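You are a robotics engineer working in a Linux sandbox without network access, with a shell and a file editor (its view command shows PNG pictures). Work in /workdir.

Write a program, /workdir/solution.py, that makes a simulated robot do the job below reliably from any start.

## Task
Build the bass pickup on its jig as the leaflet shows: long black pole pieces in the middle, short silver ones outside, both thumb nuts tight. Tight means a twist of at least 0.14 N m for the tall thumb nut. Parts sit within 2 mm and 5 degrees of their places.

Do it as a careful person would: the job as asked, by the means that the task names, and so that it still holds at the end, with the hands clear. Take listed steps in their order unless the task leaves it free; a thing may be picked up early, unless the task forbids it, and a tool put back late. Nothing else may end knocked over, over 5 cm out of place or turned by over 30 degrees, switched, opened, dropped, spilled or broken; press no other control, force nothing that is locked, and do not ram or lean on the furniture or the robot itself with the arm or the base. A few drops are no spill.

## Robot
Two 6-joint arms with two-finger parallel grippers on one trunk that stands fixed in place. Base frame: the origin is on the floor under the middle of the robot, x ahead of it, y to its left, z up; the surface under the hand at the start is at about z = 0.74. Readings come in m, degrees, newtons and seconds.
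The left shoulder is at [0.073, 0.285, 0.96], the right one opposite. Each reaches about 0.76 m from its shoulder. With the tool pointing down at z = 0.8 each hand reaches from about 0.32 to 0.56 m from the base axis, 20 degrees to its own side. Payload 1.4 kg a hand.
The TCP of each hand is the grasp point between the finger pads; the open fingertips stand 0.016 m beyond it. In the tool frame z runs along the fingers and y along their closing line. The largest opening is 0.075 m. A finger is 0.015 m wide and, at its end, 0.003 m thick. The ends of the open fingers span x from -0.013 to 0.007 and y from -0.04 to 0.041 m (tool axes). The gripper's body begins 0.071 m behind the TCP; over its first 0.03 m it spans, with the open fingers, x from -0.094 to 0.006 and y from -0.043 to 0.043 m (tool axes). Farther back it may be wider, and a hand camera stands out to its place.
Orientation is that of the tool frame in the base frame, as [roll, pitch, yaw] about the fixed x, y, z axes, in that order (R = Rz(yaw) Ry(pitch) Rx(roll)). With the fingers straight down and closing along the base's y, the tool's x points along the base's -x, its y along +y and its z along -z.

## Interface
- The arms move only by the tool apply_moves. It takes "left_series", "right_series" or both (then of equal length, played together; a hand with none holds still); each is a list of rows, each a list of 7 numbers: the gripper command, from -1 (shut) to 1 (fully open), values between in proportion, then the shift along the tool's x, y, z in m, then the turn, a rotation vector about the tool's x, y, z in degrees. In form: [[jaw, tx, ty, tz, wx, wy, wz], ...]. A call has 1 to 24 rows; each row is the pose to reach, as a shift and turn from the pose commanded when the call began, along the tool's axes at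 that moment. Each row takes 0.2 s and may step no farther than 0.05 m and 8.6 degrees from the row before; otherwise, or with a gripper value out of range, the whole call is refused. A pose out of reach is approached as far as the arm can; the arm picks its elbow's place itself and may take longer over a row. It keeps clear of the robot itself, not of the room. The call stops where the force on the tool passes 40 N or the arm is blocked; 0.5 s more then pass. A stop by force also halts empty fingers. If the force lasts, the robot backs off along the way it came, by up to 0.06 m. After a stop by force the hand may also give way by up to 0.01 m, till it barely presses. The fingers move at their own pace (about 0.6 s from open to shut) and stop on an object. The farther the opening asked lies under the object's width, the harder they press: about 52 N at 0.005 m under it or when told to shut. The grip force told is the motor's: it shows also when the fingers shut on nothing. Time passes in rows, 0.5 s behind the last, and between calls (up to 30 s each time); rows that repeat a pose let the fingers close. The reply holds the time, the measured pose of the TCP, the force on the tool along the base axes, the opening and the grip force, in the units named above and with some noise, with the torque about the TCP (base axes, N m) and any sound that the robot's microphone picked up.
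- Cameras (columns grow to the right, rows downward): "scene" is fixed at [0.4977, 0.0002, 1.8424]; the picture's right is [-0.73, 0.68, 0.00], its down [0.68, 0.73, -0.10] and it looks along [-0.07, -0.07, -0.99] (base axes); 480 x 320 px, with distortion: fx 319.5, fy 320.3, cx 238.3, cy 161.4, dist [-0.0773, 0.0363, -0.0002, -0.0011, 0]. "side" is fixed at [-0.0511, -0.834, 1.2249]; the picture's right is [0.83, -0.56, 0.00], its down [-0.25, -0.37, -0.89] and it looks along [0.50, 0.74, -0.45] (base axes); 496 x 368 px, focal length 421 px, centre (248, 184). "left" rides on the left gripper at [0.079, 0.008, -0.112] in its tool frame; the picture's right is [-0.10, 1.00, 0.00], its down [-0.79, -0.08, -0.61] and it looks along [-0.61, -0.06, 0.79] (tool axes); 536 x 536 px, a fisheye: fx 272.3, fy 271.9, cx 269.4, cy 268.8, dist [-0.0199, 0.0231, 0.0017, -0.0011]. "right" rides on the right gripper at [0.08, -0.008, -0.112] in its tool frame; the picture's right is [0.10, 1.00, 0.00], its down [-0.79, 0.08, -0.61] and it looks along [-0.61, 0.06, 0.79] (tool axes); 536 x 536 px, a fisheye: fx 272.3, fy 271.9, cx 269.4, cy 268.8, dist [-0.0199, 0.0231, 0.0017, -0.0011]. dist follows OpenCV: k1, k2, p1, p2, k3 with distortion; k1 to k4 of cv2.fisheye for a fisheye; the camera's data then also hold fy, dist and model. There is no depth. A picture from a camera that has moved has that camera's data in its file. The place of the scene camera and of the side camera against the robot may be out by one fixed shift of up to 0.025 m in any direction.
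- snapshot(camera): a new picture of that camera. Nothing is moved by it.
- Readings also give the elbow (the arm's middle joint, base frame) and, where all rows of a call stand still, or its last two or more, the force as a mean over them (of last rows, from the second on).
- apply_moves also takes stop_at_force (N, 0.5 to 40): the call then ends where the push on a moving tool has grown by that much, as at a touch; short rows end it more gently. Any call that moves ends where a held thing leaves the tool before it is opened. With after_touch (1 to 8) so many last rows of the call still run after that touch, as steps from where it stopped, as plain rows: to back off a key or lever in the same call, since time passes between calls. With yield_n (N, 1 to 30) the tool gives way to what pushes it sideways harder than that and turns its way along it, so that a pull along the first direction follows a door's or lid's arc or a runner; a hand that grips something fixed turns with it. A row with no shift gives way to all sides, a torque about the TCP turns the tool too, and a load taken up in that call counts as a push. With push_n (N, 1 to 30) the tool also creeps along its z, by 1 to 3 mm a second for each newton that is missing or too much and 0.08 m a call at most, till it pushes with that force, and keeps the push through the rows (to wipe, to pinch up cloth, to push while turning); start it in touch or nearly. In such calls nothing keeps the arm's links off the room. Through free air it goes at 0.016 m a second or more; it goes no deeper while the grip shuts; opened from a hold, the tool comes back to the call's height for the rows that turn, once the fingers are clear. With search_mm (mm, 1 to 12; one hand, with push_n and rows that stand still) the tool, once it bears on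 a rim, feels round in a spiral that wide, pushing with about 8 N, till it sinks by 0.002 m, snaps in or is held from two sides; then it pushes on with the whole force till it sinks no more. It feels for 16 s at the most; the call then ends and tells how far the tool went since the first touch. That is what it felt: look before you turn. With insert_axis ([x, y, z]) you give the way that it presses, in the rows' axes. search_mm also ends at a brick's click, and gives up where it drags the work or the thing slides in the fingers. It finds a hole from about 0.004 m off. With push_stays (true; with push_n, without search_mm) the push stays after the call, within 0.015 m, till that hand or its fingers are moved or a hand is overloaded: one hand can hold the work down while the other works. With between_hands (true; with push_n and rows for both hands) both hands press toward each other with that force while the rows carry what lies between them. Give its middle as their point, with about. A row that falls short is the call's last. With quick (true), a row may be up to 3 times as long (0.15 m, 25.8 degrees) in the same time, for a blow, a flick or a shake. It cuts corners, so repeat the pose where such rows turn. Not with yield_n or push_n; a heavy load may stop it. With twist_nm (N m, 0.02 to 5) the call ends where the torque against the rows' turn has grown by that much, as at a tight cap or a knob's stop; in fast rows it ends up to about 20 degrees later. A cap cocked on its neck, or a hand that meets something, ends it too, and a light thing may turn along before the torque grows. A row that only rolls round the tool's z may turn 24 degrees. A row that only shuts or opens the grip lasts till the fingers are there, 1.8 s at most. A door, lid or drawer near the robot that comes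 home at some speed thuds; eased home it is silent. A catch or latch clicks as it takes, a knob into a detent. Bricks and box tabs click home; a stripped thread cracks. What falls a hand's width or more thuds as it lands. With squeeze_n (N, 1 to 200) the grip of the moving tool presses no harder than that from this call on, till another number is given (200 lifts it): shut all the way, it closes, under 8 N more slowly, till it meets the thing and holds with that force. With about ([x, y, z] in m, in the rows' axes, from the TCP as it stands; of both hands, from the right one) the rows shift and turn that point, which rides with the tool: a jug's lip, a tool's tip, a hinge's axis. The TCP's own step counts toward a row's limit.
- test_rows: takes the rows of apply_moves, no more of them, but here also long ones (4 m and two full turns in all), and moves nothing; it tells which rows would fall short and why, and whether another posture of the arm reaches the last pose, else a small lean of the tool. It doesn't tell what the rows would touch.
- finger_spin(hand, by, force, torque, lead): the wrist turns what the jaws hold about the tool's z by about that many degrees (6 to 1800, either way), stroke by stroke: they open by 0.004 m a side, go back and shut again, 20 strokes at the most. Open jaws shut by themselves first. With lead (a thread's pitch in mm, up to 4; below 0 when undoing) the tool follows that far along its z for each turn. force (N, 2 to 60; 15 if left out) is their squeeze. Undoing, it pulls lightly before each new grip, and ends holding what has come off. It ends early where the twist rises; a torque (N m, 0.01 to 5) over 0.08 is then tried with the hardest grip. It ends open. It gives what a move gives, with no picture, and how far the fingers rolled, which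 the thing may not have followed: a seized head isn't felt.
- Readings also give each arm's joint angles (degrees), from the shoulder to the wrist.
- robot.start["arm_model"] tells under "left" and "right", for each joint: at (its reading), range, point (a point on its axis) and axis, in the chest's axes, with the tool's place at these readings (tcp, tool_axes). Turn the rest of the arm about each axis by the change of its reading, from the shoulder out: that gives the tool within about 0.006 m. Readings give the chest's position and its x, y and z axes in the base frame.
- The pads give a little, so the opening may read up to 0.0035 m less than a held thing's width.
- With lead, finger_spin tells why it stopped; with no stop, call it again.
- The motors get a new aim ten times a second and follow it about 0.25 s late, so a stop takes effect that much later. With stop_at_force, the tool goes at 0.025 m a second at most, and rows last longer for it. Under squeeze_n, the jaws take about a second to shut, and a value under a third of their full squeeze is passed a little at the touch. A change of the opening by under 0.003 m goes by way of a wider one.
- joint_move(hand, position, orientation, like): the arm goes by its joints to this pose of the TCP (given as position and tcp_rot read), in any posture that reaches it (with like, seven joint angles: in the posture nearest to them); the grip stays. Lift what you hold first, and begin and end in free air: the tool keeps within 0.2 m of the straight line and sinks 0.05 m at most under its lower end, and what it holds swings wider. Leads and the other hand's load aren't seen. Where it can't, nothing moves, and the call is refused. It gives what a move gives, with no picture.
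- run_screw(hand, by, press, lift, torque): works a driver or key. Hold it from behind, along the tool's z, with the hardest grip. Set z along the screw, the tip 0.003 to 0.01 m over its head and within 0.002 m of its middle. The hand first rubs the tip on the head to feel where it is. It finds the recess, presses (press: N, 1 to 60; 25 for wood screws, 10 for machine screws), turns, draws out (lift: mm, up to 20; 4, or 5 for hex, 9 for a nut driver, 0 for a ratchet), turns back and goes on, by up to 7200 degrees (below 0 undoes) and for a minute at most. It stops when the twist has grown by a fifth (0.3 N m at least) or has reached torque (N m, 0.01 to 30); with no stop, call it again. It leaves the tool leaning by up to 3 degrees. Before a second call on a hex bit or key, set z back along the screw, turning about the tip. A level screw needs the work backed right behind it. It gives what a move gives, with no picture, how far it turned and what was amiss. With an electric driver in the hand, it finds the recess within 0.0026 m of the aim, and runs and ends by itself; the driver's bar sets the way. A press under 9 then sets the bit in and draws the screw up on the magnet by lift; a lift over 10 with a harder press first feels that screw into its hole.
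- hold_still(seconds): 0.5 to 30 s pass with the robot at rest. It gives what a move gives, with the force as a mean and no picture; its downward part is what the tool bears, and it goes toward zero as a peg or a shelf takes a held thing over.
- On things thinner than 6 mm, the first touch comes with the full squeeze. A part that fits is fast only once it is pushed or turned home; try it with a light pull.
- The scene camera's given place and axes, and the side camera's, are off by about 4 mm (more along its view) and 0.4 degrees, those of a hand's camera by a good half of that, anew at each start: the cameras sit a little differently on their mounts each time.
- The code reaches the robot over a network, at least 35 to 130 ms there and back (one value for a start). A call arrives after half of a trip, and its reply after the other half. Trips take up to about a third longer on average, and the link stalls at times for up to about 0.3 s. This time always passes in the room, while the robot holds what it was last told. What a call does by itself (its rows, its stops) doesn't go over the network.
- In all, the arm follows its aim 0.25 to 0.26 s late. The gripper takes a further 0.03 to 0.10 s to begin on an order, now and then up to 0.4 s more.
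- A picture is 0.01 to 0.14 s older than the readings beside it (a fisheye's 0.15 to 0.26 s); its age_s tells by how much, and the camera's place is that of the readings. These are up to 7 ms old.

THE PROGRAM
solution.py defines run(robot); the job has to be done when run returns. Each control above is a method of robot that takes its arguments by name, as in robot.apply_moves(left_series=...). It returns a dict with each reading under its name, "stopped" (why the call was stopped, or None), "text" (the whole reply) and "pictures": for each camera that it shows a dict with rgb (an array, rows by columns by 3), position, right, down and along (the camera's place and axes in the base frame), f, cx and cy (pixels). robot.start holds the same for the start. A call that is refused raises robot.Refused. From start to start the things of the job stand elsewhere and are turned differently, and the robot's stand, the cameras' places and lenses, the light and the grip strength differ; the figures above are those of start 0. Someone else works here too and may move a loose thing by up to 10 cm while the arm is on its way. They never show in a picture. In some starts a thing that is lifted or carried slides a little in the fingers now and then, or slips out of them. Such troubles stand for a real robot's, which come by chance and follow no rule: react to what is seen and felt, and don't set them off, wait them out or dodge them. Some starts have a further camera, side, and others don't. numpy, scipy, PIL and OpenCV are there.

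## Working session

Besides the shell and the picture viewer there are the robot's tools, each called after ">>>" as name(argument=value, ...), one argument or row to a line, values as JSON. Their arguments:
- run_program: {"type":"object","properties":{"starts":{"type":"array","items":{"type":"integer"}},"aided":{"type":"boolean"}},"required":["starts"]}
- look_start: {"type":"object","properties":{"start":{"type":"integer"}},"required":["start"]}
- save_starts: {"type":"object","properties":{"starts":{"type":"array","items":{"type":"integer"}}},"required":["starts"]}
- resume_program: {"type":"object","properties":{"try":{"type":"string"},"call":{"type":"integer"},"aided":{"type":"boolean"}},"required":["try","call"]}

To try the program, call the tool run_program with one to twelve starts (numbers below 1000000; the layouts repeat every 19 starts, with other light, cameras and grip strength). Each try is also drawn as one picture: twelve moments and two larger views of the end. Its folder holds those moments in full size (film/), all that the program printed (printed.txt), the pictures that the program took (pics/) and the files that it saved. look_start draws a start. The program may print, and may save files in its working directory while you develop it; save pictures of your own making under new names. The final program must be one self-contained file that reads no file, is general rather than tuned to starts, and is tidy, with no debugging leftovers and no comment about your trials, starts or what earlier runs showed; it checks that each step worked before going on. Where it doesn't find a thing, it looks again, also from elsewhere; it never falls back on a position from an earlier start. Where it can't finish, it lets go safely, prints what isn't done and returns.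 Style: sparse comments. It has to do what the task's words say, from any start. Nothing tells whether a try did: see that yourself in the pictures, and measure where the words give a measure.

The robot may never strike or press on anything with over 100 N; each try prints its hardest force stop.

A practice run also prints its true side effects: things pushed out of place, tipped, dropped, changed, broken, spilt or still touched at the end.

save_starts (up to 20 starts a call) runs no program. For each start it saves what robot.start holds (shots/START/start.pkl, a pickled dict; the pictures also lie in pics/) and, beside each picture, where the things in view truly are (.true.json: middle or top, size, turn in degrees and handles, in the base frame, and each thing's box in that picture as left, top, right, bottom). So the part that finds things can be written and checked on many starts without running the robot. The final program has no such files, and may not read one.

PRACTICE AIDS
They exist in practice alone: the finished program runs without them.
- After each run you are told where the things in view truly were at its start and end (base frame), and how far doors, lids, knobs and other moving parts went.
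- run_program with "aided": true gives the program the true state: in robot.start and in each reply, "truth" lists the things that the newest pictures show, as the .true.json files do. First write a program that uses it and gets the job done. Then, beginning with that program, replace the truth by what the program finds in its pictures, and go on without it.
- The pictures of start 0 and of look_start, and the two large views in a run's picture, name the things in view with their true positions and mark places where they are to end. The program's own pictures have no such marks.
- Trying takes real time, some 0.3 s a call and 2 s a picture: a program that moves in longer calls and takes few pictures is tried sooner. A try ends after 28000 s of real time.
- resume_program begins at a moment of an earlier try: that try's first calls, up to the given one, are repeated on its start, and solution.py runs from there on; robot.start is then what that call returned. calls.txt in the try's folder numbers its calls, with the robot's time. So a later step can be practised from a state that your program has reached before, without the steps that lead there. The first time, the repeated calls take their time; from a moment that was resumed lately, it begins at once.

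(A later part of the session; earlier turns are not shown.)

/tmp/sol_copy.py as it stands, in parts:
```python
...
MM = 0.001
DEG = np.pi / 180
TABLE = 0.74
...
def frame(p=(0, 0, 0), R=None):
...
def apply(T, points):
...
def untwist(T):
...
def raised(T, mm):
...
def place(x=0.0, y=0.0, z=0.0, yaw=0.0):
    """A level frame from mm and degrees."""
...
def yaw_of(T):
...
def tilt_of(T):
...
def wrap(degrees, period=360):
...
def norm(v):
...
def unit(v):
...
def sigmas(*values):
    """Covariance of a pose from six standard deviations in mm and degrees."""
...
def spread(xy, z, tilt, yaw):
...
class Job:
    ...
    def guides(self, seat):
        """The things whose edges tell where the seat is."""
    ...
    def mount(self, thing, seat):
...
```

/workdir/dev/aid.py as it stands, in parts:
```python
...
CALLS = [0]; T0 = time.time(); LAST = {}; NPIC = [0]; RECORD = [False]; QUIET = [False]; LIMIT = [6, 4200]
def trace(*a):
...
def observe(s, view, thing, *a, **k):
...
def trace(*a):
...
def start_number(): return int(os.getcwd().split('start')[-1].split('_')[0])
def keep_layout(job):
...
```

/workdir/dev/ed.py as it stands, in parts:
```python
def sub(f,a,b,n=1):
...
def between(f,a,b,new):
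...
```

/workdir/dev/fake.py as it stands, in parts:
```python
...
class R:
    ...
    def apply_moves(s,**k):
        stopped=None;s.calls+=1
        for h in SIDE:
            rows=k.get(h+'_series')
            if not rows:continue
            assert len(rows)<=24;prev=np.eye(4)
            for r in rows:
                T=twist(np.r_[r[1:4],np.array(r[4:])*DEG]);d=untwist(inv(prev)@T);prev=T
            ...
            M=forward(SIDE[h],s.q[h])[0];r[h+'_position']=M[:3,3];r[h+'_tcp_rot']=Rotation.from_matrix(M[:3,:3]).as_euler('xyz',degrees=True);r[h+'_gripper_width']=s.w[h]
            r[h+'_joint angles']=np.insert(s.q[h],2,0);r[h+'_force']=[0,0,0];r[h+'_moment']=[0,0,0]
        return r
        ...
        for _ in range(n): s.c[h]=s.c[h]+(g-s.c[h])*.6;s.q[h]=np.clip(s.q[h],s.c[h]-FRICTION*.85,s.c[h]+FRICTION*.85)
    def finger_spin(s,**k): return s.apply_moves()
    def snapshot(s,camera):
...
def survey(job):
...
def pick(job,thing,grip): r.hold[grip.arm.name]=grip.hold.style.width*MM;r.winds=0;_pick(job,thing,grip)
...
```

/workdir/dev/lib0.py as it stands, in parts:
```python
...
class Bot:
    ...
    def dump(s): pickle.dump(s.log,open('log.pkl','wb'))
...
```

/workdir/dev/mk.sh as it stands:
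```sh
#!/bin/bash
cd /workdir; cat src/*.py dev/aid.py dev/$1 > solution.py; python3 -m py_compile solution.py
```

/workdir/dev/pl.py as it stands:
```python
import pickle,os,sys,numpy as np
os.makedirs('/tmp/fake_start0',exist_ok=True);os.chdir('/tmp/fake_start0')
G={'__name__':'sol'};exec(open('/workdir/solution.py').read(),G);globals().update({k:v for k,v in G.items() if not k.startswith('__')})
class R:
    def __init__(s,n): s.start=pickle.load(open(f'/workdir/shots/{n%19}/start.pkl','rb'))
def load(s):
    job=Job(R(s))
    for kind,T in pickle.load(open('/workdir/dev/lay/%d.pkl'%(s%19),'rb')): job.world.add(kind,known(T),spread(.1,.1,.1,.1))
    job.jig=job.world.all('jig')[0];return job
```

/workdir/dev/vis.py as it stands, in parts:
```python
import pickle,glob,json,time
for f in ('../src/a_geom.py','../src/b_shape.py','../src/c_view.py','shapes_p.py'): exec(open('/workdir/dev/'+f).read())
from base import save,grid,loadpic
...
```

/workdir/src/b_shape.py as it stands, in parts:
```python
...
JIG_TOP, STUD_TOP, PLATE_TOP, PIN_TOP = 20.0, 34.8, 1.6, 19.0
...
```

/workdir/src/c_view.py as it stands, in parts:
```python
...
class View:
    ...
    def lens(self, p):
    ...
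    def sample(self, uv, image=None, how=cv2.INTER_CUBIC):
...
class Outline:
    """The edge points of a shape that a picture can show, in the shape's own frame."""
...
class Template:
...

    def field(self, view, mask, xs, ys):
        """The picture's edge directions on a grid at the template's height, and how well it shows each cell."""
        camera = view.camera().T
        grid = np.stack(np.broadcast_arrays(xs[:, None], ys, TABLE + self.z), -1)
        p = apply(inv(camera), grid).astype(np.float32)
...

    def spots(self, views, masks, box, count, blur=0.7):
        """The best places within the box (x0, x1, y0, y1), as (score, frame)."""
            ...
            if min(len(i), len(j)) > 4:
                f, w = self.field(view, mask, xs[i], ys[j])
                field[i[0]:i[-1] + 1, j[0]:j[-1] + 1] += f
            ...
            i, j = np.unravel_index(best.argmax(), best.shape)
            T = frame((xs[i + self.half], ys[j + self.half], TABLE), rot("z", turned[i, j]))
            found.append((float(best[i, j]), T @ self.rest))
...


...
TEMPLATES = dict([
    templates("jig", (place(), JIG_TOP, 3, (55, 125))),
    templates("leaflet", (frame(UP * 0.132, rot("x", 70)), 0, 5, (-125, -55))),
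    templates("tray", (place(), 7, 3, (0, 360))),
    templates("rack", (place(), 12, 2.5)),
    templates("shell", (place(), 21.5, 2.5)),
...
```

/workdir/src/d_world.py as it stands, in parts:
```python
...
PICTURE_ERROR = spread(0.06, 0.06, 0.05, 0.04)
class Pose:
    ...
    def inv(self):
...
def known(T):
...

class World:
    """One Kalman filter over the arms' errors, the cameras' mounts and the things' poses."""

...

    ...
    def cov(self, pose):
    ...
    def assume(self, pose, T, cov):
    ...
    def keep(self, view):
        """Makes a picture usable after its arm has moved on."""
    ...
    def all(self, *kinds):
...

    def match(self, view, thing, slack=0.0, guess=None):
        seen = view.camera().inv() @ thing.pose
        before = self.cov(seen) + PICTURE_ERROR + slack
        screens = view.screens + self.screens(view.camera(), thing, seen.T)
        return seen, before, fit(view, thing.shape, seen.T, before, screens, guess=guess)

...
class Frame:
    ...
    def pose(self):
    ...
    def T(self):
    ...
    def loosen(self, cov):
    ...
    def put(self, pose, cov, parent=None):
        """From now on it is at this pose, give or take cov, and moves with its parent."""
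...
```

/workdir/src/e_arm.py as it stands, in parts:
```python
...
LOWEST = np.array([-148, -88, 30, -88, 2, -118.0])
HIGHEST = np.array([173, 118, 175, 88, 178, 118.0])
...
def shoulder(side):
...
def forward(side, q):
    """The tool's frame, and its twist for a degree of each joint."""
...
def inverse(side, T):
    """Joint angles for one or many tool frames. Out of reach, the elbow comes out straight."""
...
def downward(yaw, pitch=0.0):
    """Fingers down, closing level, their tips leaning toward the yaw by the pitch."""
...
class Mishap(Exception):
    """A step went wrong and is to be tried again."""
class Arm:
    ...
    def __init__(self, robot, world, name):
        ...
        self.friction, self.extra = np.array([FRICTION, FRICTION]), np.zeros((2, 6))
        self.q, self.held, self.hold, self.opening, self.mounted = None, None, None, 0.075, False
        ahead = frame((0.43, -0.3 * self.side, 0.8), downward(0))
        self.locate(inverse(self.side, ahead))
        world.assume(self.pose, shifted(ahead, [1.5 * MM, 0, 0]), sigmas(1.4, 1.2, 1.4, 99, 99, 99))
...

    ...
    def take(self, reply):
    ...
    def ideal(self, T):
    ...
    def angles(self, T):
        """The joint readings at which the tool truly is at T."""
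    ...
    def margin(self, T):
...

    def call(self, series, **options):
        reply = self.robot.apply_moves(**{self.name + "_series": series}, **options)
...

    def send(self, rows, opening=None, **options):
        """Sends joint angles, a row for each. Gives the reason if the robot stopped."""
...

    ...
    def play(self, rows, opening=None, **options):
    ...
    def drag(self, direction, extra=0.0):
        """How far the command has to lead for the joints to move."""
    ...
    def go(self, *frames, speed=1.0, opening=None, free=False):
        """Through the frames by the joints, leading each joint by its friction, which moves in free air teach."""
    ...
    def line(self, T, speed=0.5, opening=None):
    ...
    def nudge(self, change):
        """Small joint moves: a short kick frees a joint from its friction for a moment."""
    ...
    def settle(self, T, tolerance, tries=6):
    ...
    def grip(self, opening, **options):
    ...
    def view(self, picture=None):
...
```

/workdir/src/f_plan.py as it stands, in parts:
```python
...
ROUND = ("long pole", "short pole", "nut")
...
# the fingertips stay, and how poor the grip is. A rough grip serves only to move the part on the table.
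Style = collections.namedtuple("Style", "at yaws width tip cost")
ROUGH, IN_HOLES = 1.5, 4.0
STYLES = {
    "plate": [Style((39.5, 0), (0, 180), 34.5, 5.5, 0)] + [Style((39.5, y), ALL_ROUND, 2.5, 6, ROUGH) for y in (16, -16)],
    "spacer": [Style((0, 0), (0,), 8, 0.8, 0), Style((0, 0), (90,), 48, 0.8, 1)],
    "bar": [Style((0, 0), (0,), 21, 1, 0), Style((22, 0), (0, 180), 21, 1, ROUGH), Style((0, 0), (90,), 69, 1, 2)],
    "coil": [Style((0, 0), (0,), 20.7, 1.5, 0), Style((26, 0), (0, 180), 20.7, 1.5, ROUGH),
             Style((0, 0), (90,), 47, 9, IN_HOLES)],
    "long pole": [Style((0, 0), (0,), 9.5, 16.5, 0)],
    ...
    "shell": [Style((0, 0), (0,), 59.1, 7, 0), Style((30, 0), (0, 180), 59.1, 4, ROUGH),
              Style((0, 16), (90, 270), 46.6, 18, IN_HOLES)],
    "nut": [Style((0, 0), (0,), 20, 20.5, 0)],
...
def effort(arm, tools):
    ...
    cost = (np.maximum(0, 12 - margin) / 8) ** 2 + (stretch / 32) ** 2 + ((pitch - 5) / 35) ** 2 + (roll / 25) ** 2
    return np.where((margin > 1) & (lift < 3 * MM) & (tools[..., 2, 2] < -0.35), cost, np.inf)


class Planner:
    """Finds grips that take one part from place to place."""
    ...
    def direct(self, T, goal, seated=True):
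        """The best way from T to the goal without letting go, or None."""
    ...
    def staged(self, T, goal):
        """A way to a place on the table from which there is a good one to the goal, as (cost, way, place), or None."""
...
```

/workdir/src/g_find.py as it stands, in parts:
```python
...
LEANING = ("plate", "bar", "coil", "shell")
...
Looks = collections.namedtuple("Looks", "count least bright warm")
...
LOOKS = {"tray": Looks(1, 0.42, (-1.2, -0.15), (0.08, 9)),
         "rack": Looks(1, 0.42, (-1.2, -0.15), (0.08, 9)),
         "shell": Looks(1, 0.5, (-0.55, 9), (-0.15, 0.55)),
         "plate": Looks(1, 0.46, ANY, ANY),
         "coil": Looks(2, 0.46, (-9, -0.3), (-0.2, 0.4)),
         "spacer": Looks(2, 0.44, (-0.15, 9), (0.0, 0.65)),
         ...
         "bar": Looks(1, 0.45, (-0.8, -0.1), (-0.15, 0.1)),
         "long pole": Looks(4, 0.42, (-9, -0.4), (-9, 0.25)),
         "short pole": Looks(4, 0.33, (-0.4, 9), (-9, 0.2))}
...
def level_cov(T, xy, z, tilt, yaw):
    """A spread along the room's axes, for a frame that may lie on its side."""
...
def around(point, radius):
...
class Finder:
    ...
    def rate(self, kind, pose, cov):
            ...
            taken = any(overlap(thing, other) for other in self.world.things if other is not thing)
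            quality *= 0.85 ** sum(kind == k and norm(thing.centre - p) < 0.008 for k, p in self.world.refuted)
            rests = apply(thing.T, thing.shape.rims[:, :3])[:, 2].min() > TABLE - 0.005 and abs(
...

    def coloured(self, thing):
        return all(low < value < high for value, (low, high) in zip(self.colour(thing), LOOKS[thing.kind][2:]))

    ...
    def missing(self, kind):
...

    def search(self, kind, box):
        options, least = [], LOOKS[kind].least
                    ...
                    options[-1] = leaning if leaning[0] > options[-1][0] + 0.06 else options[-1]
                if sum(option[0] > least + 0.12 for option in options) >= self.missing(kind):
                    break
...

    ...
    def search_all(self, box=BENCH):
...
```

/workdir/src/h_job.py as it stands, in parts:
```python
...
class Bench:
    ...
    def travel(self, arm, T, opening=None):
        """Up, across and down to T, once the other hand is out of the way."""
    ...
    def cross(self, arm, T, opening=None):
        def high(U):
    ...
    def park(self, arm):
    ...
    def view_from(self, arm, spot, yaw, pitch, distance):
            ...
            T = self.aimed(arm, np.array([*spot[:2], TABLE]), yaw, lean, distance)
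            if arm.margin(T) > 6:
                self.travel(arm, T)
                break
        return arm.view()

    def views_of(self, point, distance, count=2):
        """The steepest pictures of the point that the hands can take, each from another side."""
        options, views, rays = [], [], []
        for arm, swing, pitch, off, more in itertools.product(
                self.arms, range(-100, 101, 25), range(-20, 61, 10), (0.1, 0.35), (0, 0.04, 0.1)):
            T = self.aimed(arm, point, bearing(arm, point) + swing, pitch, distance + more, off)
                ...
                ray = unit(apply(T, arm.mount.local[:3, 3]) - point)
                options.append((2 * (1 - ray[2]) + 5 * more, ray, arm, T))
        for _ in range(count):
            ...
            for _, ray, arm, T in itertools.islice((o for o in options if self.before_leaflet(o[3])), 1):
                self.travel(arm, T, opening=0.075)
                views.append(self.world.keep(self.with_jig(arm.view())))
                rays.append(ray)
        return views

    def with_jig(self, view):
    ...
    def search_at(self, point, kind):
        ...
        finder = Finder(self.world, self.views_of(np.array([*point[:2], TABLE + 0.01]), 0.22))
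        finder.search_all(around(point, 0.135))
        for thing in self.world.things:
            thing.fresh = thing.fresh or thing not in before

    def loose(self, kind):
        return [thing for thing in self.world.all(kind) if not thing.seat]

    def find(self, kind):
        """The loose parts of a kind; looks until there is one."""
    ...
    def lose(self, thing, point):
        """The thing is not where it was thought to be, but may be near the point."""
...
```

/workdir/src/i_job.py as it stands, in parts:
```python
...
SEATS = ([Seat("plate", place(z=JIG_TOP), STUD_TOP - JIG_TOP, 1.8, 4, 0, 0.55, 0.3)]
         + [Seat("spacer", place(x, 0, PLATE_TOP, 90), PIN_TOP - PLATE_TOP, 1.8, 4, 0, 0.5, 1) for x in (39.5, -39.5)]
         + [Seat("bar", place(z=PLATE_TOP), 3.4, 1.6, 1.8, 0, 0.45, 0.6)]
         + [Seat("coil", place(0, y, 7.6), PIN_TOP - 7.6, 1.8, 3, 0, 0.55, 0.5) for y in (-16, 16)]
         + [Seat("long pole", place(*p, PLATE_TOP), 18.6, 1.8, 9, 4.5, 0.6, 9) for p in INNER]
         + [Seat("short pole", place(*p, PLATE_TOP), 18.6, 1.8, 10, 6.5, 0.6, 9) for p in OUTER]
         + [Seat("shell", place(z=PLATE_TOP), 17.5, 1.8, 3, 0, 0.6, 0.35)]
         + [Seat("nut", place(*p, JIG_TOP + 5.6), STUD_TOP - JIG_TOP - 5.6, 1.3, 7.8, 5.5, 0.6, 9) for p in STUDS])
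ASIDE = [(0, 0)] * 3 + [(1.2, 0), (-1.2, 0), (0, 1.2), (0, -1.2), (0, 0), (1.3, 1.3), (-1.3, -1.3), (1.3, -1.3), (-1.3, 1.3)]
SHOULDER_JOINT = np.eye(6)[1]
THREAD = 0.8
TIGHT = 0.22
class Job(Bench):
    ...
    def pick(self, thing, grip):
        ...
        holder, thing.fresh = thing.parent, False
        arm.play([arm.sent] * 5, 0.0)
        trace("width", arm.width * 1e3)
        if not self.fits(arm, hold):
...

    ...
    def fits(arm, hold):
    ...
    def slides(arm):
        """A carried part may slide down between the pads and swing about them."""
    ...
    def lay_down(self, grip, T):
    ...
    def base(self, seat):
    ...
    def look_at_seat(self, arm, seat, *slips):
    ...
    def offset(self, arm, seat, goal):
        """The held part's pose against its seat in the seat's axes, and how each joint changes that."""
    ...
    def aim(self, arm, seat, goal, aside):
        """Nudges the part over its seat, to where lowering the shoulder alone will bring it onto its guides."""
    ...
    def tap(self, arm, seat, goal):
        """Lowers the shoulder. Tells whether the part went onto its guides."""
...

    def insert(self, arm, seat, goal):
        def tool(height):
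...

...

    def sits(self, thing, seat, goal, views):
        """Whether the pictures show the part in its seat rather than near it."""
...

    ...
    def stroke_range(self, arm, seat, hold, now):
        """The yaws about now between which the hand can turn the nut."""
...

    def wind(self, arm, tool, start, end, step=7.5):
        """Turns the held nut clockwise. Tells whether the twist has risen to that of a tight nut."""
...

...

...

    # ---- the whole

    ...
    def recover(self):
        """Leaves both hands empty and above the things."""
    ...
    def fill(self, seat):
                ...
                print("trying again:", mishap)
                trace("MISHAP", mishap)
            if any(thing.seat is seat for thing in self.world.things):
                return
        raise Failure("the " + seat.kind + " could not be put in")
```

```bash
cd /workdir/dev; cat ed.py; cat > p12.py <<'E'
from pl import *
for s in map(int,sys.argv[1:]):
    job=load(s);out=[]
    for t in list(job.world.things):
        if t.kind not in STYLES or 'pole' in t.kind and t.T[2,3]>.743 and tilt_of(t.T)<20 or t.kind=='spacer': continue
        seat=[x for x in SEATS if x.kind==t.kind][0]
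        goal=job.jig.T@(seat.T if t.kind in('plate','nut') else place(z=20)@seat.T)
        P=Planner(job.world,job.arms,t);way=P.direct(t.T,goal)
        if way and way.cost<4.5: continue
        st=P.staged(t.T,goal)
        print(s,t,'direct',way and (round(way.cost,1),way.take,way.put),'staged',st and (round(st[0],1),st[1].take,st[2][:2,3]))
E
(python3 p12.py 0 1 2 3 5 7 > /tmp/a.txt & python3 p12.py 8 9 10 13 15 16 17 > /tmp/b.txt; wait); cat /tmp/a.txt /tmp/b.txt; grep -n "test_rows" *.py | head; grep -h -m2 -A3 "test_rows" ../runs/*/dbg.txt | head -12 | cut -c1-600
```

```text
def sub(f,a,b,n=1):
    f=f if '/' in f else '/workdir/src/'+f
    s=open(f).read(); assert s.count(a)>=1,(f,a); open(f,'w').write(s.replace(a,b) if n==0 else s.replace(a,b,n))
def between(f,a,b,new):
    f=f if '/' in f else '/workdir/src/'+f
    s=open(f).read(); i=s.index(a); j=s.index(b,i+1) if b else len(s); open(f,'w').write(s[:i]+new+s[j:])
0 shell(689,-355,0.1,54,0.2) direct None staged (np.float64(9.3), <right w47@0 p45 y0 o54 c2.8>, array([ 0.39, -0.4 ]))
1 coil(573,42,-0.0,85,0.1) direct (np.float64(5.4), <right w21@0 p50 y0 o35 c3.6>, <right w21@0 p50 y0 o35 c1.7>) staged (np.float64(5.9), <right w21@0 p50 y0 o35 c3.6>, array([0.36, 0.03]))
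3 shell(641,29,0.2,93,0.2) direct None staged (np.float64(10.2), <left w47@0 p45 y0 o54 c2.9>, array([0.44, 0.25]))
3 coil(662,195,-0.1,62,0.1) direct None staged (np.float64(10.2), <left w47@0 p40 y180 o54 c2.3>, array([0.46, 0.23]))
3 nut(612,-169,0.0,-0,0.1) direct (np.float64(4.8), <right w20@0 p50 y45 o34 c1.7>, <right w20@0 p50 y-15 o34 c3.1>) staged (np.float64(3.3), <right w20@0 p30 y15 o34 c1.0>, array([ 0.39, -0.1 ]))
3 nut(508,-226,-0.0,0,0.0) direct (np.float64(4.7), <right w20@0 p50 y75 o34 c1.7>, <right w20@0 p50 y-15 o34 c3.1>) staged (np.float64(1.9), <right w20@0 p0 y120 o34 c0.0>, array([ 0.39, -0.1 ]))
8 coil(740,238,-0.1,84,0.1) direct None staged (np.float64(14.7), <left w47@0 p50 y180 o54 c4.8>, array([0.36, 0.  ]))
8 long pole(675,-21,-0.1,-0,0.1) direct (np.float64(4.9), <right w10@0 p50 y15 o24 c3.2>, <right w10@0 p50 y-30 o24 c1.7>) staged (np.float64(6.4), <right w10@0 p50 y15 o24 c3.2>, array([ 0.44, -0.02]))
10 coil(638,47,-0.1,24,0.2) direct None staged (np.float64(12.0), <left w47@0 p50 y180 o54 c3.8>, array([0.41, 0.15]))
13 bar(616,-19,-0.8,171,1.2) direct None staged (np.float64(5.4), <right w21@22 p40 y0 o35 c2.1>, array([0.39, 0.  ]))
17 plate(596,50,3.6,87,8.7) direct None staged (np.float64(3.5), <left w2@39 p40 y0 o16 c0.9>, array([ 0.31, -0.02]))
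```

```bash
cd /workdir/dev; cp -r ../src ../src_021; cat > e30.py <<'E'
from ed import *
sub('e_arm.py','''        self.q, self.held, self.hold, self.opening, self.mounted = None, None, None, 0.075, False
''','''        self.q, self.held, self.hold, self.opening, self.mounted = None, None, None, 0.075, False
        self.troubles = []
''')
between('e_arm.py','    def call(self, series','    def send(self','''    def shunned(self, T):
        """A cost for frames like those at which something went wrong."""
        q = self.ideal(T)
        return sum(weight * np.exp(-((q - bad) ** 2).sum(-1) / 400) for bad, weight in self.troubles)

    def call(self, series, **options):
        reply = self.robot.apply_moves(**{self.name + "_series": series}, **options)
        self.take(reply)
        stopped = reply["stopped"]
        if "out of reach" in reply["text"]:
            self.troubles.append((self.sent - self.error[:6], 10))
            stopped = stopped or "a pose is out of reach"
        if stopped:
            self.aim_anew()
        return stopped

    def aim_anew(self):
        """Rows count from the commanded pose, which is not known once a move has ended early."""
        self.sent = self.q.copy()
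        for back in (0, 2, 5):
            q = np.clip(self.q + back * np.array([1, -0.4, 0, 0, 0, 0]) * -1, LOWEST + back, HIGHEST - back)
            T = forward(self.side, q)[0]
            with contextlib.suppress(self.robot.Refused):
                self.take(self.robot.joint_move(
                    hand=self.name, position=T[:3, 3].tolist(), like=np.insert(q, 2, 0).tolist(),
                    orientation=Rotation.from_matrix(T[:3, :3]).as_euler("xyz", degrees=True).tolist()))
                self.sent = q
                return

''')
sub('d_world.py','''    def match(self, view, thing, slack=0.0, guess=None):
        seen = view.camera().inv() @ thing.pose
        before = self.cov(seen) + PICTURE_ERROR + slack
''','''    def match(self, view, thing, slack=0.0, guess=None):
        seen = view.camera().inv() @ thing.pose
        before = self.cov(seen) + picture_error(thing, seen.T) + slack
''')
sub('d_world.py','''            before = self.cov(seen) + PICTURE_ERROR
            pose, after''','''            before = self.cov(seen) + picture_error(thing, seen.T)
            pose, after''')
sub('d_world.py','''class World:
''','''def along_sight(thing, seen, most):
    """The blur of a picture's edges makes a small thing seem nearer or farther than it is."""
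    sight = thing.shape.middle - inv(seen)[:3, 3]
    error = unit(sight) * min(most * MM, sight @ sight / (450 * thing.shape.high[0]))
    return np.outer(*[np.r_[error, 0, 0, 0]] * 2)


def picture_error(thing, seen):
    return PICTURE_ERROR + along_sight(thing, seen, 9) * (thing.shape.high[0] < 0.03)


class World:
''')
sub('f_plan.py','''Style = collections.namedtuple("Style", "at yaws width tip cost")''','''Style = collections.namedtuple("Style", "at yaws width tip cost squeeze", defaults=[200])''')
sub('f_plan.py','Style((0, 0), (90,), 47, 9, IN_HOLES)]','Style((0, 0), (90,), 47, 8.3, IN_HOLES, 7)]')
sub('f_plan.py','Style((0, 16), (90, 270), 46.6, 18, IN_HOLES)]','Style((0, 16), (90, 270), 46.6, 17.1, IN_HOLES, 12)]')
sub('f_plan.py','''    return np.where((margin > 1) & (lift''','''    cost = cost + arm.shunned(tools)
    return np.where((margin > 1) & (lift''')
E
python3 e30.py; grep -n "joint_move" -B8 -A8 x3.py x5.py | sed -n 1,60p; python3 - <<'E'
import pickle
s=pickle.load(open('/workdir/shots/3/start.pkl','rb'));print(s.keys());print(s['arm_model']['right'])
E
```

```text
x5.py-1-@guarded
x5.py-2-def run(robot):
x5.py-3-    job = Job(robot); QUIET[0] = True
x5.py-4-    arm = job.arms[0]
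x5.py-5-    job.park(job.arms[1])
x5.py-6-    def jm(c):
x5.py-7-        T = forward(arm.side, c)[0]; t = arm.reply['time_s']
x5.py-8-        try:
x5.py:9:            r = robot.joint_move(hand=arm.name, position=[float(v) for v in T[:3, 3]], orientation=[float(v) for v in Rotation.from_matrix(T[:3, :3]).as_euler('xyz', degrees=True)])
x5.py-10-            arm.take(r); arm.sent = c.copy(); LAST['dt'] = r['time_s'] - t
x5.py-11-        except robot.Refused as e: trace('refused', e)
x5.py-12-    def am(n, **k):
x5.py-13-        def f(c):
x5.py-14-            t = arm.reply['time_s']; arm.send(np.linspace(arm.sent, c, n + 1)[1:].tolist() + [c], **k); LAST['dt'] = arm.reply['time_s'] - t
x5.py-15-        return f
x5.py-16-    for r, pitch in ((0.5, 10),):
x5.py-17-        T = frame((0.06 + r * np.cos(.4), 0.3 - r * np.sin(.4), 0.83), downward(-23, pitch)); arm.go(raised(T, 40), T)
dict_keys(['stopped', 'text', 'time_s', 'left_position', 'left_tcp_rot', 'left_force', 'left_moment', 'left_gripper_width', 'left_grasp_force', 'left_joint angles', 'left_elbow', 'right_position', 'right_tcp_rot', 'right_force', 'right_moment', 'right_gripper_width', 'right_grasp_force', 'right_joint angles', 'right_elbow', 'chest position', 'chest axes', 'pictures', 'arm_model'])
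{'at': [-27.73, 5.44, 0.0, 94.39, 79.79, 90.6, -27.43], 'range': [[-148.0, 173.0], [-88.0, 118.0], [0.0, 0.0], [2.0, 175.0], [-88.0, 88.0], [2.0, 178.0], [-118.0, 118.0]], 'point': [[0.06, -0.3, -0.0409], [0.0777, -0.3093, 0.0], [0.0777, -0.3093, 0.0], [0.0999, -0.3209, 0.2628], [0.3226, -0.438, 0.2801], [0.358, -0.4566, 0.2064], [0.3231, -0.4387, 0.1708]], 'axis': [[0.0, 0.0, 1.0], [0.4653, 0.8852, 0.0], [0.0, 0.0, 0.0], [0.4653, 0.8852, 0.0], [0.4653, 0.8852, 0.0], [-0.8852, 0.4652, -0.0067], [0.0011, -0.0123, -0.9999]], 'slides': [False, False, False, False, False, False, False], 'tcp': [0.2792, -0.4401, 0.0398], 'tool_axes': [[-1.0, 0.0052, -0.0011], [0.0053, 0.9999, -0.0123], [0.0011, -0.0123, -0.9999]]}
```

```bash
cd /workdir/dev; cat > e31.py <<'E'
from ed import *
sub('e_arm.py','self.q + back * np.array([1, -0.4, 0, 0, 0, 0]) * -1','self.q - back * np.array([1, 0.4, 0, 0, 0, 0])')
sub('i_job.py','''        arm.play([arm.sent] * 5, 0.0)
        trace("width"''','''        arm.play([arm.sent] * 5, 0.0, squeeze_n=hold.style.squeeze)
        trace("width"''')
between('i_job.py','    def insert(self','    def sits(self','''    def lower(self, arm, seat, goal):
        """Down the guides. Tells whether the part may be let go."""
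        for deeper in (1.5, 4, 7):
            arm.line(self.tool_for(arm, seat, goal, seat.low - deeper), speed=0.12)
            trace("lowered", self.offset(arm, seat, goal)[0])
            if self.offset(arm, seat, goal)[0][2] < seat.free:
                break
        if "pole" not in seat.kind:
            return True
        self.look_at_seat(arm, seat, sigmas(0.2, 0.1, 0.2, 0.1, 12, 0.1))
        x = self.offset(arm, seat, goal)[0]
        trace("down", x)
        return x[2] < seat.entry - 5 and norm(x[:2]) < 3.5 and norm(x[3:5]) < 8

    def feel_depth(self, arm, seat, goal):
        """A round part that does not sink stands on the rim, and that tells how far it is from the camera."""
        part = arm.held
        if part.kind in ROUND and abs(self.offset(arm, seat, goal)[0][2] - seat.entry) < 8:
            part.loosen(along_sight(part, inv(arm.mount.T) @ part.T, 3))
            self.world.assume((self.base(seat).pose @ goal).inv() @ part.pose, place(z=seat.entry), sigmas(99, 99, 0.5, 99, 99, 99))

    def tool_for(self, arm, seat, goal, height):
        return raised(self.base(seat).T @ goal, height) @ inv(arm.held.local)

    def insert(self, arm, seat, goal):
        self.travel(arm, self.tool_for(arm, seat, goal, seat.entry + 24))
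        self.look_at_seat(arm, seat, *self.slides(arm))
        arm.line(self.tool_for(arm, seat, goal, seat.entry + 7), speed=0.25)
        for aside in ASIDE:
            self.aim(arm, seat, goal, aside)
            if self.tap(arm, seat, goal) and self.lower(arm, seat, goal):
                return
            self.feel_depth(arm, seat, goal)
            x, J = self.offset(arm, seat, goal)
            arm.nudge(SHOULDER_JOINT * max(5, seat.entry + 5 - x[2]) / J[2, 1])
        raise Mishap("the " + seat.kind + " does not go into its seat")

''')
between('i_job.py','    def wind(self','    # ---- the whole','''    def wind(self, arm, tool, start, end, **options):
        """Turns the held nut clockwise. Gives the reason if the robot stopped."""
        yaws = np.linspace(start, end, int((start - end) / 7.5) + 2)
        rows = np.array([arm.angles(tool(yaw, -2)) for yaw in yaws])
        rate = -np.gradient(rows, yaws, axis=0)
        rows += 0.6 * arm.drag(np.sign(rate) * (np.abs(rate) > 0.02))
        stopped = arm.send([*rows[1:], rows[-1]], 0.0, **options)
        trace("wind", stopped and stopped[:60], "lag", rows[-1] - arm.q, arm.reply[arm.name + "_moment"][2], self.torque(arm), arm.width * 1e3)
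        return stopped

    @staticmethod
    def torque(arm):
        """The twist that the held nut bears about its axis."""
        lever = arm.T[:3, :3] @ arm.hold.pad
        return (arm.reply[arm.name + "_moment"] - np.cross(lever, arm.reply[arm.name + "_force"]))[2]

    def tighten(self, arm, tool, start):
        """Turns on in small steps while the twist rises. Tells whether the nut is tight."""
        felt = []
        for yaw in start - np.arange(0, 48, 3):
            if self.wind(arm, tool, yaw, yaw - 3):
                return False
            felt.append(self.torque(arm))
            if len(felt) > 2 and felt[-1] > TIGHT + 0.08 and felt[-2] > TIGHT:
                return True
            if len(felt) > 8 and max(felt[-3:]) < 0.14:
                return False
        return sorted(felt)[-4] > TIGHT

    def screw(self, arm, nut, seat, goal):
        hold, height = arm.hold, seat.entry - 3

        def tool(yaw, above=0.0):
            return raised(self.jig.T @ seat.T @ place(yaw=yaw), height + above) @ hold.G

        def heading():
            return low + wrap(yaw_of(inv(self.jig.T @ seat.T) @ arm.T @ inv(hold.G)) - low - 60) + 60

        low, high = self.stroke_range(arm, seat, hold, yaw_of(inv(seat.T) @ goal))
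        trace("strokes", low, high)
        stiff, tight = False, 0
        for stroke in range(70):
            start, gripped = heading(), self.fits(arm, hold)
            if gripped and stiff:
                stiff = self.tighten(arm, tool, start)
                tight += stiff
            elif gripped:
                stiff = bool(self.wind(arm, tool, start, min(low, start - 3), twist_nm=TIGHT))
            height = max(0.0, height - THREAD * (start - heading()) / 360)
            trace("turned", start - heading(), height, gripped, stiff, tight)
            arm.play([arm.angles(tool(heading(), 1))] * 4, 0.036)
            arm.held = None
            arm.go(*[tool(yaw, 1) for yaw in np.linspace(heading(), high, 10)[1:]])
            if stroke % 3 == 0 or stiff or not gripped:
                nut.put(self.jig.pose @ seat.T @ place(z=height), spread(0.3, 1.5 if stroke else 2.5, 0.7, 0.1), self.jig)
                quality = self.world.observe(self.look_at_seat(arm, seat), nut)
                seen = (inv(seat.T) @ nut.local)[2, 3] / MM
                height += 0.6 * (seen - height)
                trace("nut", quality, seen)
                if quality < 0.25 and (stroke == 0 or not gripped):
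                    break
            if tight >= (1 if height < 2 else 2):
                arm.line(raised(arm.T, 35), speed=0.3)
                nut.seat = seat
                return
            arm.settle(tool(high, 0.0), (1.5, 1.5, 1.2, 3, 3, 9), 3)
            arm.play([arm.sent] * 4, 0.0)
        arm.grip(0.036)
        arm.line(raised(arm.T, 35), speed=0.3)
        self.lose(nut, nut.centre)
        raise Mishap("the nut does not go down its stud")

''')
sub('i_job.py','''                trace("MISHAP", mishap)
''','''                trace("MISHAP", mishap)
                for arm in self.arms:
                    arm.troubles.append((arm.ideal(arm.T), 1))
''')
sub('i_job.py','STUD_TOP - JIG_TOP - 5.6, 1.3, 7.8','STUD_TOP - JIG_TOP - 5.6, 1.8, 7.8')
# looking
sub('h_job.py','''            if arm.margin(T) > 6:
                self.travel(arm, T)
                break
        return arm.view()
''','''            if arm.margin(T) > 6:
                break
        return self.visit(arm, T)

    def visit(self, arm, T):
        """A picture from T, or from as near to it as the hand gets."""
        with contextlib.suppress(Mishap):
            self.travel(arm, T, opening=0.075)
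        return arm.view()
''')
sub('h_job.py','''                self.travel(arm, T, opening=0.075)
                views.append(self.world.keep(self.with_jig(arm.view())))
''','''                views.append(self.world.keep(self.with_jig(self.visit(arm, T))))
''')
sub('h_job.py','options.append((2 * (1 - ray[2]) + 5 * more, ray, arm, T))','options.append((2 * (1 - ray[2]) + 5 * more + 0.1 * arm.shunned(T), ray, arm, T))')
sub('h_job.py','''        finder.search_all(around(point, 0.135))
''','''        finder.search_all(around(point, 0.135))
        on_jig = point[2] > TABLE + 0.02 and norm((point - self.jig.centre)[:2]) < 0.15
        for lift in [10] * (kind in LEANING) + [21, 30, 41] * int(on_jig):
            if finder.missing(kind):
                finder.search(kind, around(self.jig.centre, 0.09) if lift > 20 else around(point, 0.135), lift)
''')
sub('c_view.py','def field(self, view, mask, xs, ys):','def field(self, view, mask, xs, ys, lift):')
sub('c_view.py','ys, TABLE + self.z), -1)','ys, TABLE + self.z + lift * MM), -1)')
sub('c_view.py','def spots(self, views, masks, box, count, blur=0.7):','def spots(self, views, masks, box, count, blur=0.7, lift=0):')
sub('c_view.py','self.field(view, mask, xs[i], ys[j])','self.field(view, mask, xs[i], ys[j], lift)')
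sub('c_view.py','ys[j + self.half], TABLE), rot','ys[j + self.half], TABLE + lift * MM), rot')
between('g_find.py','    def search(self, kind, box):','                if sum(option[0]','''    def search(self, kind, box, lift=0):
        """Looks in the box for things that rest on the table, or about so many mm over it."""
        options, least = [], LOOKS[kind].least
        for template in TEMPLATES[kind]:
            for _, T in template.spots(self.views, self.masks, box, self.missing(kind) + 3, lift=lift):
                options.append(self.rate(kind, known(T), level_cov(T, 5, 5, 12, 5) if lift else level_cov(T, 3, 0.2, 0.2, 3)))
                if kind in LEANING and options[-1][0] < 0.6 and not lift:
                    leaning = self.rate(kind, known(raised(T, 7)), spread(6, 7, 12, 5))
                    options[-1] = leaning if leaning[0] > options[-1][0] + 0.06 else options[-1]
''')
sub('g_find.py','''            quality *= 0.85 ** sum(''','''            if not pose.H.any():
                quality *= min(1.0, 1.4 - 1.2 * self.borrowed(thing))
            quality *= 0.85 ** sum(''')
sub('g_find.py','''    def coloured(self, thing):''','''    def borrowed(self, thing):
        """The share of its edges that lie on those of known things."""
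        weights, shares = self.weights(thing.shape, thing.T), []
        order = np.argsort(-weights)[:3]
        for k in order:
            view, T = self.views[k], inv(self.views[k].camera().T) @ thing.T
            uv = view.lens(apply(T, Outline(view, thing.shape, T, view.screens).p))
            shares.append((view.sample(uv[None], self.masks[k], cv2.INTER_LINEAR) < 0.3).mean() if len(uv) else 0.0)
        return np.dot(shares, weights[order]) / (weights[order].sum() + 1e-6)

    def coloured(self, thing):''')
E
python3 e31.py; ./mk.sh x4.py; cat s1.py; bash sall.sh
```

```text
from rep import *
import rep
QUIET[0]=True
G['trace']=lambda *a:print(*[round(float(x),2) if isinstance(x,float) else x for x in a]) if VERB else None
VERB=False
def calibrated(s):
    views=[];first=set()
    for job,arm,view in replay_views('013_start%d'%s):
        w=job.world;guess=None
        if arm.name not in first:
            sc,T=TEMPLATES['jig'][0].spots([view],[clear_part(view)],(.33,.67,-.22,.27),1,1.5)[0]
            if not w.things: job.jig=w.add('jig',known(T),spread(40,.3,.05,8))
            guess=inv(view.camera().T)@T;first.add(arm.name)
        if clearness(view,job.jig.shape,job.jig.T)>.12: w.observe(view,job.jig,guess=guess,least=.45)
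        views.append(w.keep(view))
    return job,views
TRUTH short pole [0.405, -0.171, 0.752] 0 132.9
COUNT 0 {'short pole': 1} [leaflet(768,-43,131.6,-96,69.5)] 64
COUNT 1 {} [leaflet(714,-76,130.2,-91,69.8)] 47
TRUTH coil [0.34, 0.265, 0.746] 0 150.5
COUNT 2 {'coil': 1} [leaflet(788,60,130.1,-100,70.0)] 34
COUNT 3 {} [leaflet(791,240,132.1,-92,69.8)] 32
COUNT 5 {} [leaflet(732,34,131.3,-88,68.9)] 52
TRUTH coil [0.718, 0.471, 0.746] 0 527.3
COUNT 7 {'coil': 1} [leaflet(695,168,131.9,-98,68.3)] 57
TRUTH bar [0.621, 0.228, 0.757] 15 9000.0
COUNT 8 {'bar': 1} [leaflet(796,-104,130.5,-79,69.5)] 58
TRUTH long pole [0.525, -0.196, 0.754] 0 176.7
COUNT 9 {} [leaflet(756,87,132.1,-87,69.5)] 37
TRUTH coil [0.341, -0.009, 0.747] 0 302.6
COUNT 10 {'coil': 1} [leaflet(766,126,131.3,-88,68.8)] 44
COUNT 15 {} [leaflet(753,37,131.0,-88,70.3)] 42
TRUTH plate [0.636, 0.289, 0.763] 21 9000.0
COUNT 16 {'plate': 1} [leaflet(746,69,131.6,-90,70.2)] 62
COUNT 17 {} [leaflet(720,-196,131.5,-90,69.9)] 56
tray 12 [0.51 0.52 0.62 0.67 0.67] [-0.74 -0.69 -0.66 -0.57 -0.45] [0.25 0.37 0.43 0.46 0.47]
rack 12 [0.46 0.5  0.57 0.66 0.72] [-0.75 -0.72 -0.55 -0.47 -0.47] [0.24 0.25 0.3  0.38 0.44]
shell 12 [0.54 0.56 0.65 0.72 0.75] [-0.21 -0.17 -0.07  0.03  0.05] [0.03 0.08 0.14 0.25 0.27]
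plate 11 [0.53 0.55 0.69 0.73 0.73] [-0.56 -0.51 -0.41  0.1   0.33] [-0.15  0.74  0.89  0.94  0.96]
coil 21 [0.49 0.57 0.65 0.71 0.73] [-1.23 -1.21 -0.97 -0.77 -0.61] [-0.01  0.01  0.08  0.16  0.18]
longpole 48 [0.43 0.6  0.69 0.75 0.77] [-1.41 -1.27 -0.95 -0.65 -0.47] [-0.09 -0.08 -0.02  0.06  0.11]
shortpole 47 [0.36 0.49 0.57 0.66 0.7 ] [-0.16  0.13  0.32  0.47  0.53] [-0.18 -0.15 -0.03  0.02  0.06]
spacer 24 [0.49 0.55 0.64 0.72 0.79] [0.18 0.19 0.22 0.25 0.26] [0.15 0.19 0.31 0.39 0.41]
nut 24 [0.5  0.57 0.67 0.73 0.76] [-0.47 -0.43 -0.18  0.19  0.26] [0.27 0.39 0.82 0.92 0.93]
bar 11 [0.48 0.49 0.59 0.65 0.67] [-0.33 -0.29 -0.26 -0.24 -0.22] [-0.04 -0.04 -0.02 -0.02 -0.02]
```

```bash
cd /workdir/dev; grep -E "found long pole|COUNT" /tmp/sb.txt | sed -n 5,10p; cat > x6.py <<'E'
def sample_body(job, robot):
    rng = np.random.default_rng(1); out = []
    for arm in job.arms:
        for a in job.arms: job.park(a)
        T0_ = frame((0.36, -0.3 * arm.side, 0.9), downward(0)); job.travel(arm, T0_); arm.play([arm.sent] * 2)
        back = inv(forward(arm.side, arm.sent)[0]); n = 0
        while n < 170:
            r = rng.uniform(0.2, 0.56); T = frame(shoulder(arm.side) + [r, 0, rng.uniform(0.745, 0.98) - 0.96], downward(rng.uniform(-120, 120), rng.uniform(-50, 55)))
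            q = inverse(arm.side, T)
            if np.minimum(q - LOWEST, HIGHEST - q).min() < 2: continue
            qs = list(np.linspace(arm.sent, q, 5)[1:]) + [np.r_[j1, q[1:]] for j1 in np.linspace(q[0] + 15, q[0] + 91, 20)]
            rows = [[1.0, *map(float, untwist(back @ forward(arm.side, x)[0]) / np.array([1] * 3 + [DEG] * 3))] for x in qs]
            try: text = robot.r.test_rows(**{arm.name + '_series': rows}); text = text if isinstance(text, str) else text['text']
            except robot.Refused as e: text = 'REFUSED %s' % e
            CALLS[0] += 1; out.append((arm.side, np.array(qs), text)); n += 1
        pickle.dump(out, open('body.pkl', 'wb'))
@guarded
def run(robot):
    pickle.dump(robot.start, open('start.pkl', 'wb')); RECORD[0] = True; LIMIT[:] = 4, 1500
    job = Job(robot); QUIET[0] = True; s = start_number()
    job.survey(); QUIET[0] = False; trace('surveyed', job.world.things); keep_layout(job)
    if s == 12: RECORD[0] = False; return sample_body(job, robot)
    if s in (10, 16): job.fill(SEATS[0]); trace('DONE plate')
    for kind in LOOKS:
        n = len(job.world.all(kind))
        if n < LOOKS[kind].count:
            hidden = job.world.all(kind); trace('missing', kind, n)
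            job.loose = lambda k: [t for t in job.world.all(k) if t not in hidden]
            try: job.find(kind)
            except Failure as e: trace('FAIL', e)
            del job.loose
    keep_layout(job); RECORD[0] = False; trace('all', job.world.things, time.time() - T0)
    for kind in ('coil', 'shell', 'bar'):
        seat = [x for x in SEATS if x.kind == kind][0]; goal = job.jig.T @ place(z=20) @ seat.T
        for attempt in range(4):
            try:
                job.recover()
                for t in job.world.all(kind):
                    P = Planner(job.world, job.arms, t); way = P.direct(t.T, goal)
                    if way and way.cost < 6: continue
                    st = P.staged(t.T, goal); trace('way', t, st and (st[1].take, st[1].put, st[2][:2, 3]))
                    if st: job.pick(t, st[1].take); job.lay_down(st[1].put, st[2] @ st[1].put.like); trace('MOVED', t)
                break
            except Mishap as m:
                trace('MISHAP', m)
                for arm in job.arms: arm.troubles.append((arm.ideal(arm.T), 1))
E
./mk.sh x6.py; sed -i 's/    def finger_spin(s,\*\*k): return s.apply_moves()/    def joint_move(s,hand,position,orientation,like):\n        s.T[hand]=frame(position,Rotation.from_euler("xyz",orientation,degrees=True).as_matrix());return s.apply_moves()/' fake.py; ./mk.sh x4.py; python3 fake.py 1; grep -cE "Traceback" /tmp/fake_start1/dbg.txt; tail -5 /tmp/fake_start1/dbg.txt | cut -c1-200; ./mk.sh x6.py
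```

```text
COUNT 8 {'bar': 1} [leaflet(796,-104,130.5,-79,69.5)] 58
  found long pole(385,-89,5.1,77,0.9) 0.64 -0.53585476 -0.036395192
  found long pole(359,-52,5.3,77,0.6) 0.7 -1.3948413 -0.046070218
  found long pole(344,-110,5.1,77,2.6) 0.43 -0.7340184 0.113278724
  found long pole(399,-30,5.2,77,0.9) 0.63 -0.6055229 -0.06765878
COUNT 9 {} [leaflet(756,87,132.1,-87,69.5)] 37
trying again: the nut does not go down its stud
trying again: the nut does not go down its stud
Traceback (most recent call last):
  File "<string>", line 2099, in run
  File "<string>", line 2117, in run
  File "<string>", line 1996, in fill
  File "<string>", line 1964, in advance
  File "<string>", line 1948, in choose
  File "<string>", line 1589, in find
sol.Failure: no nut is to be found

1 time 2938 calls 1701 pics 360
1
  File "<string>", line 1948, in choose
  File "<string>", line 1589, in find
sol.Failure: no nut is to be found

2061 cpu 98.37 real 98.65
```

```bash
cd /workdir/dev; python3 - <<'E'
from ed import *
sub('g_find.py','"long pole": Looks(4, 0.42,','"long pole": Looks(4, 0.47,')
sub('/workdir/dev/fake.py',"r[h+'_moment']=[0,0,0]","r[h+'_moment']=[0,0,.35*(s.winds>18)]")
E
./mk.sh x6.py
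```

```text
(no output)
```

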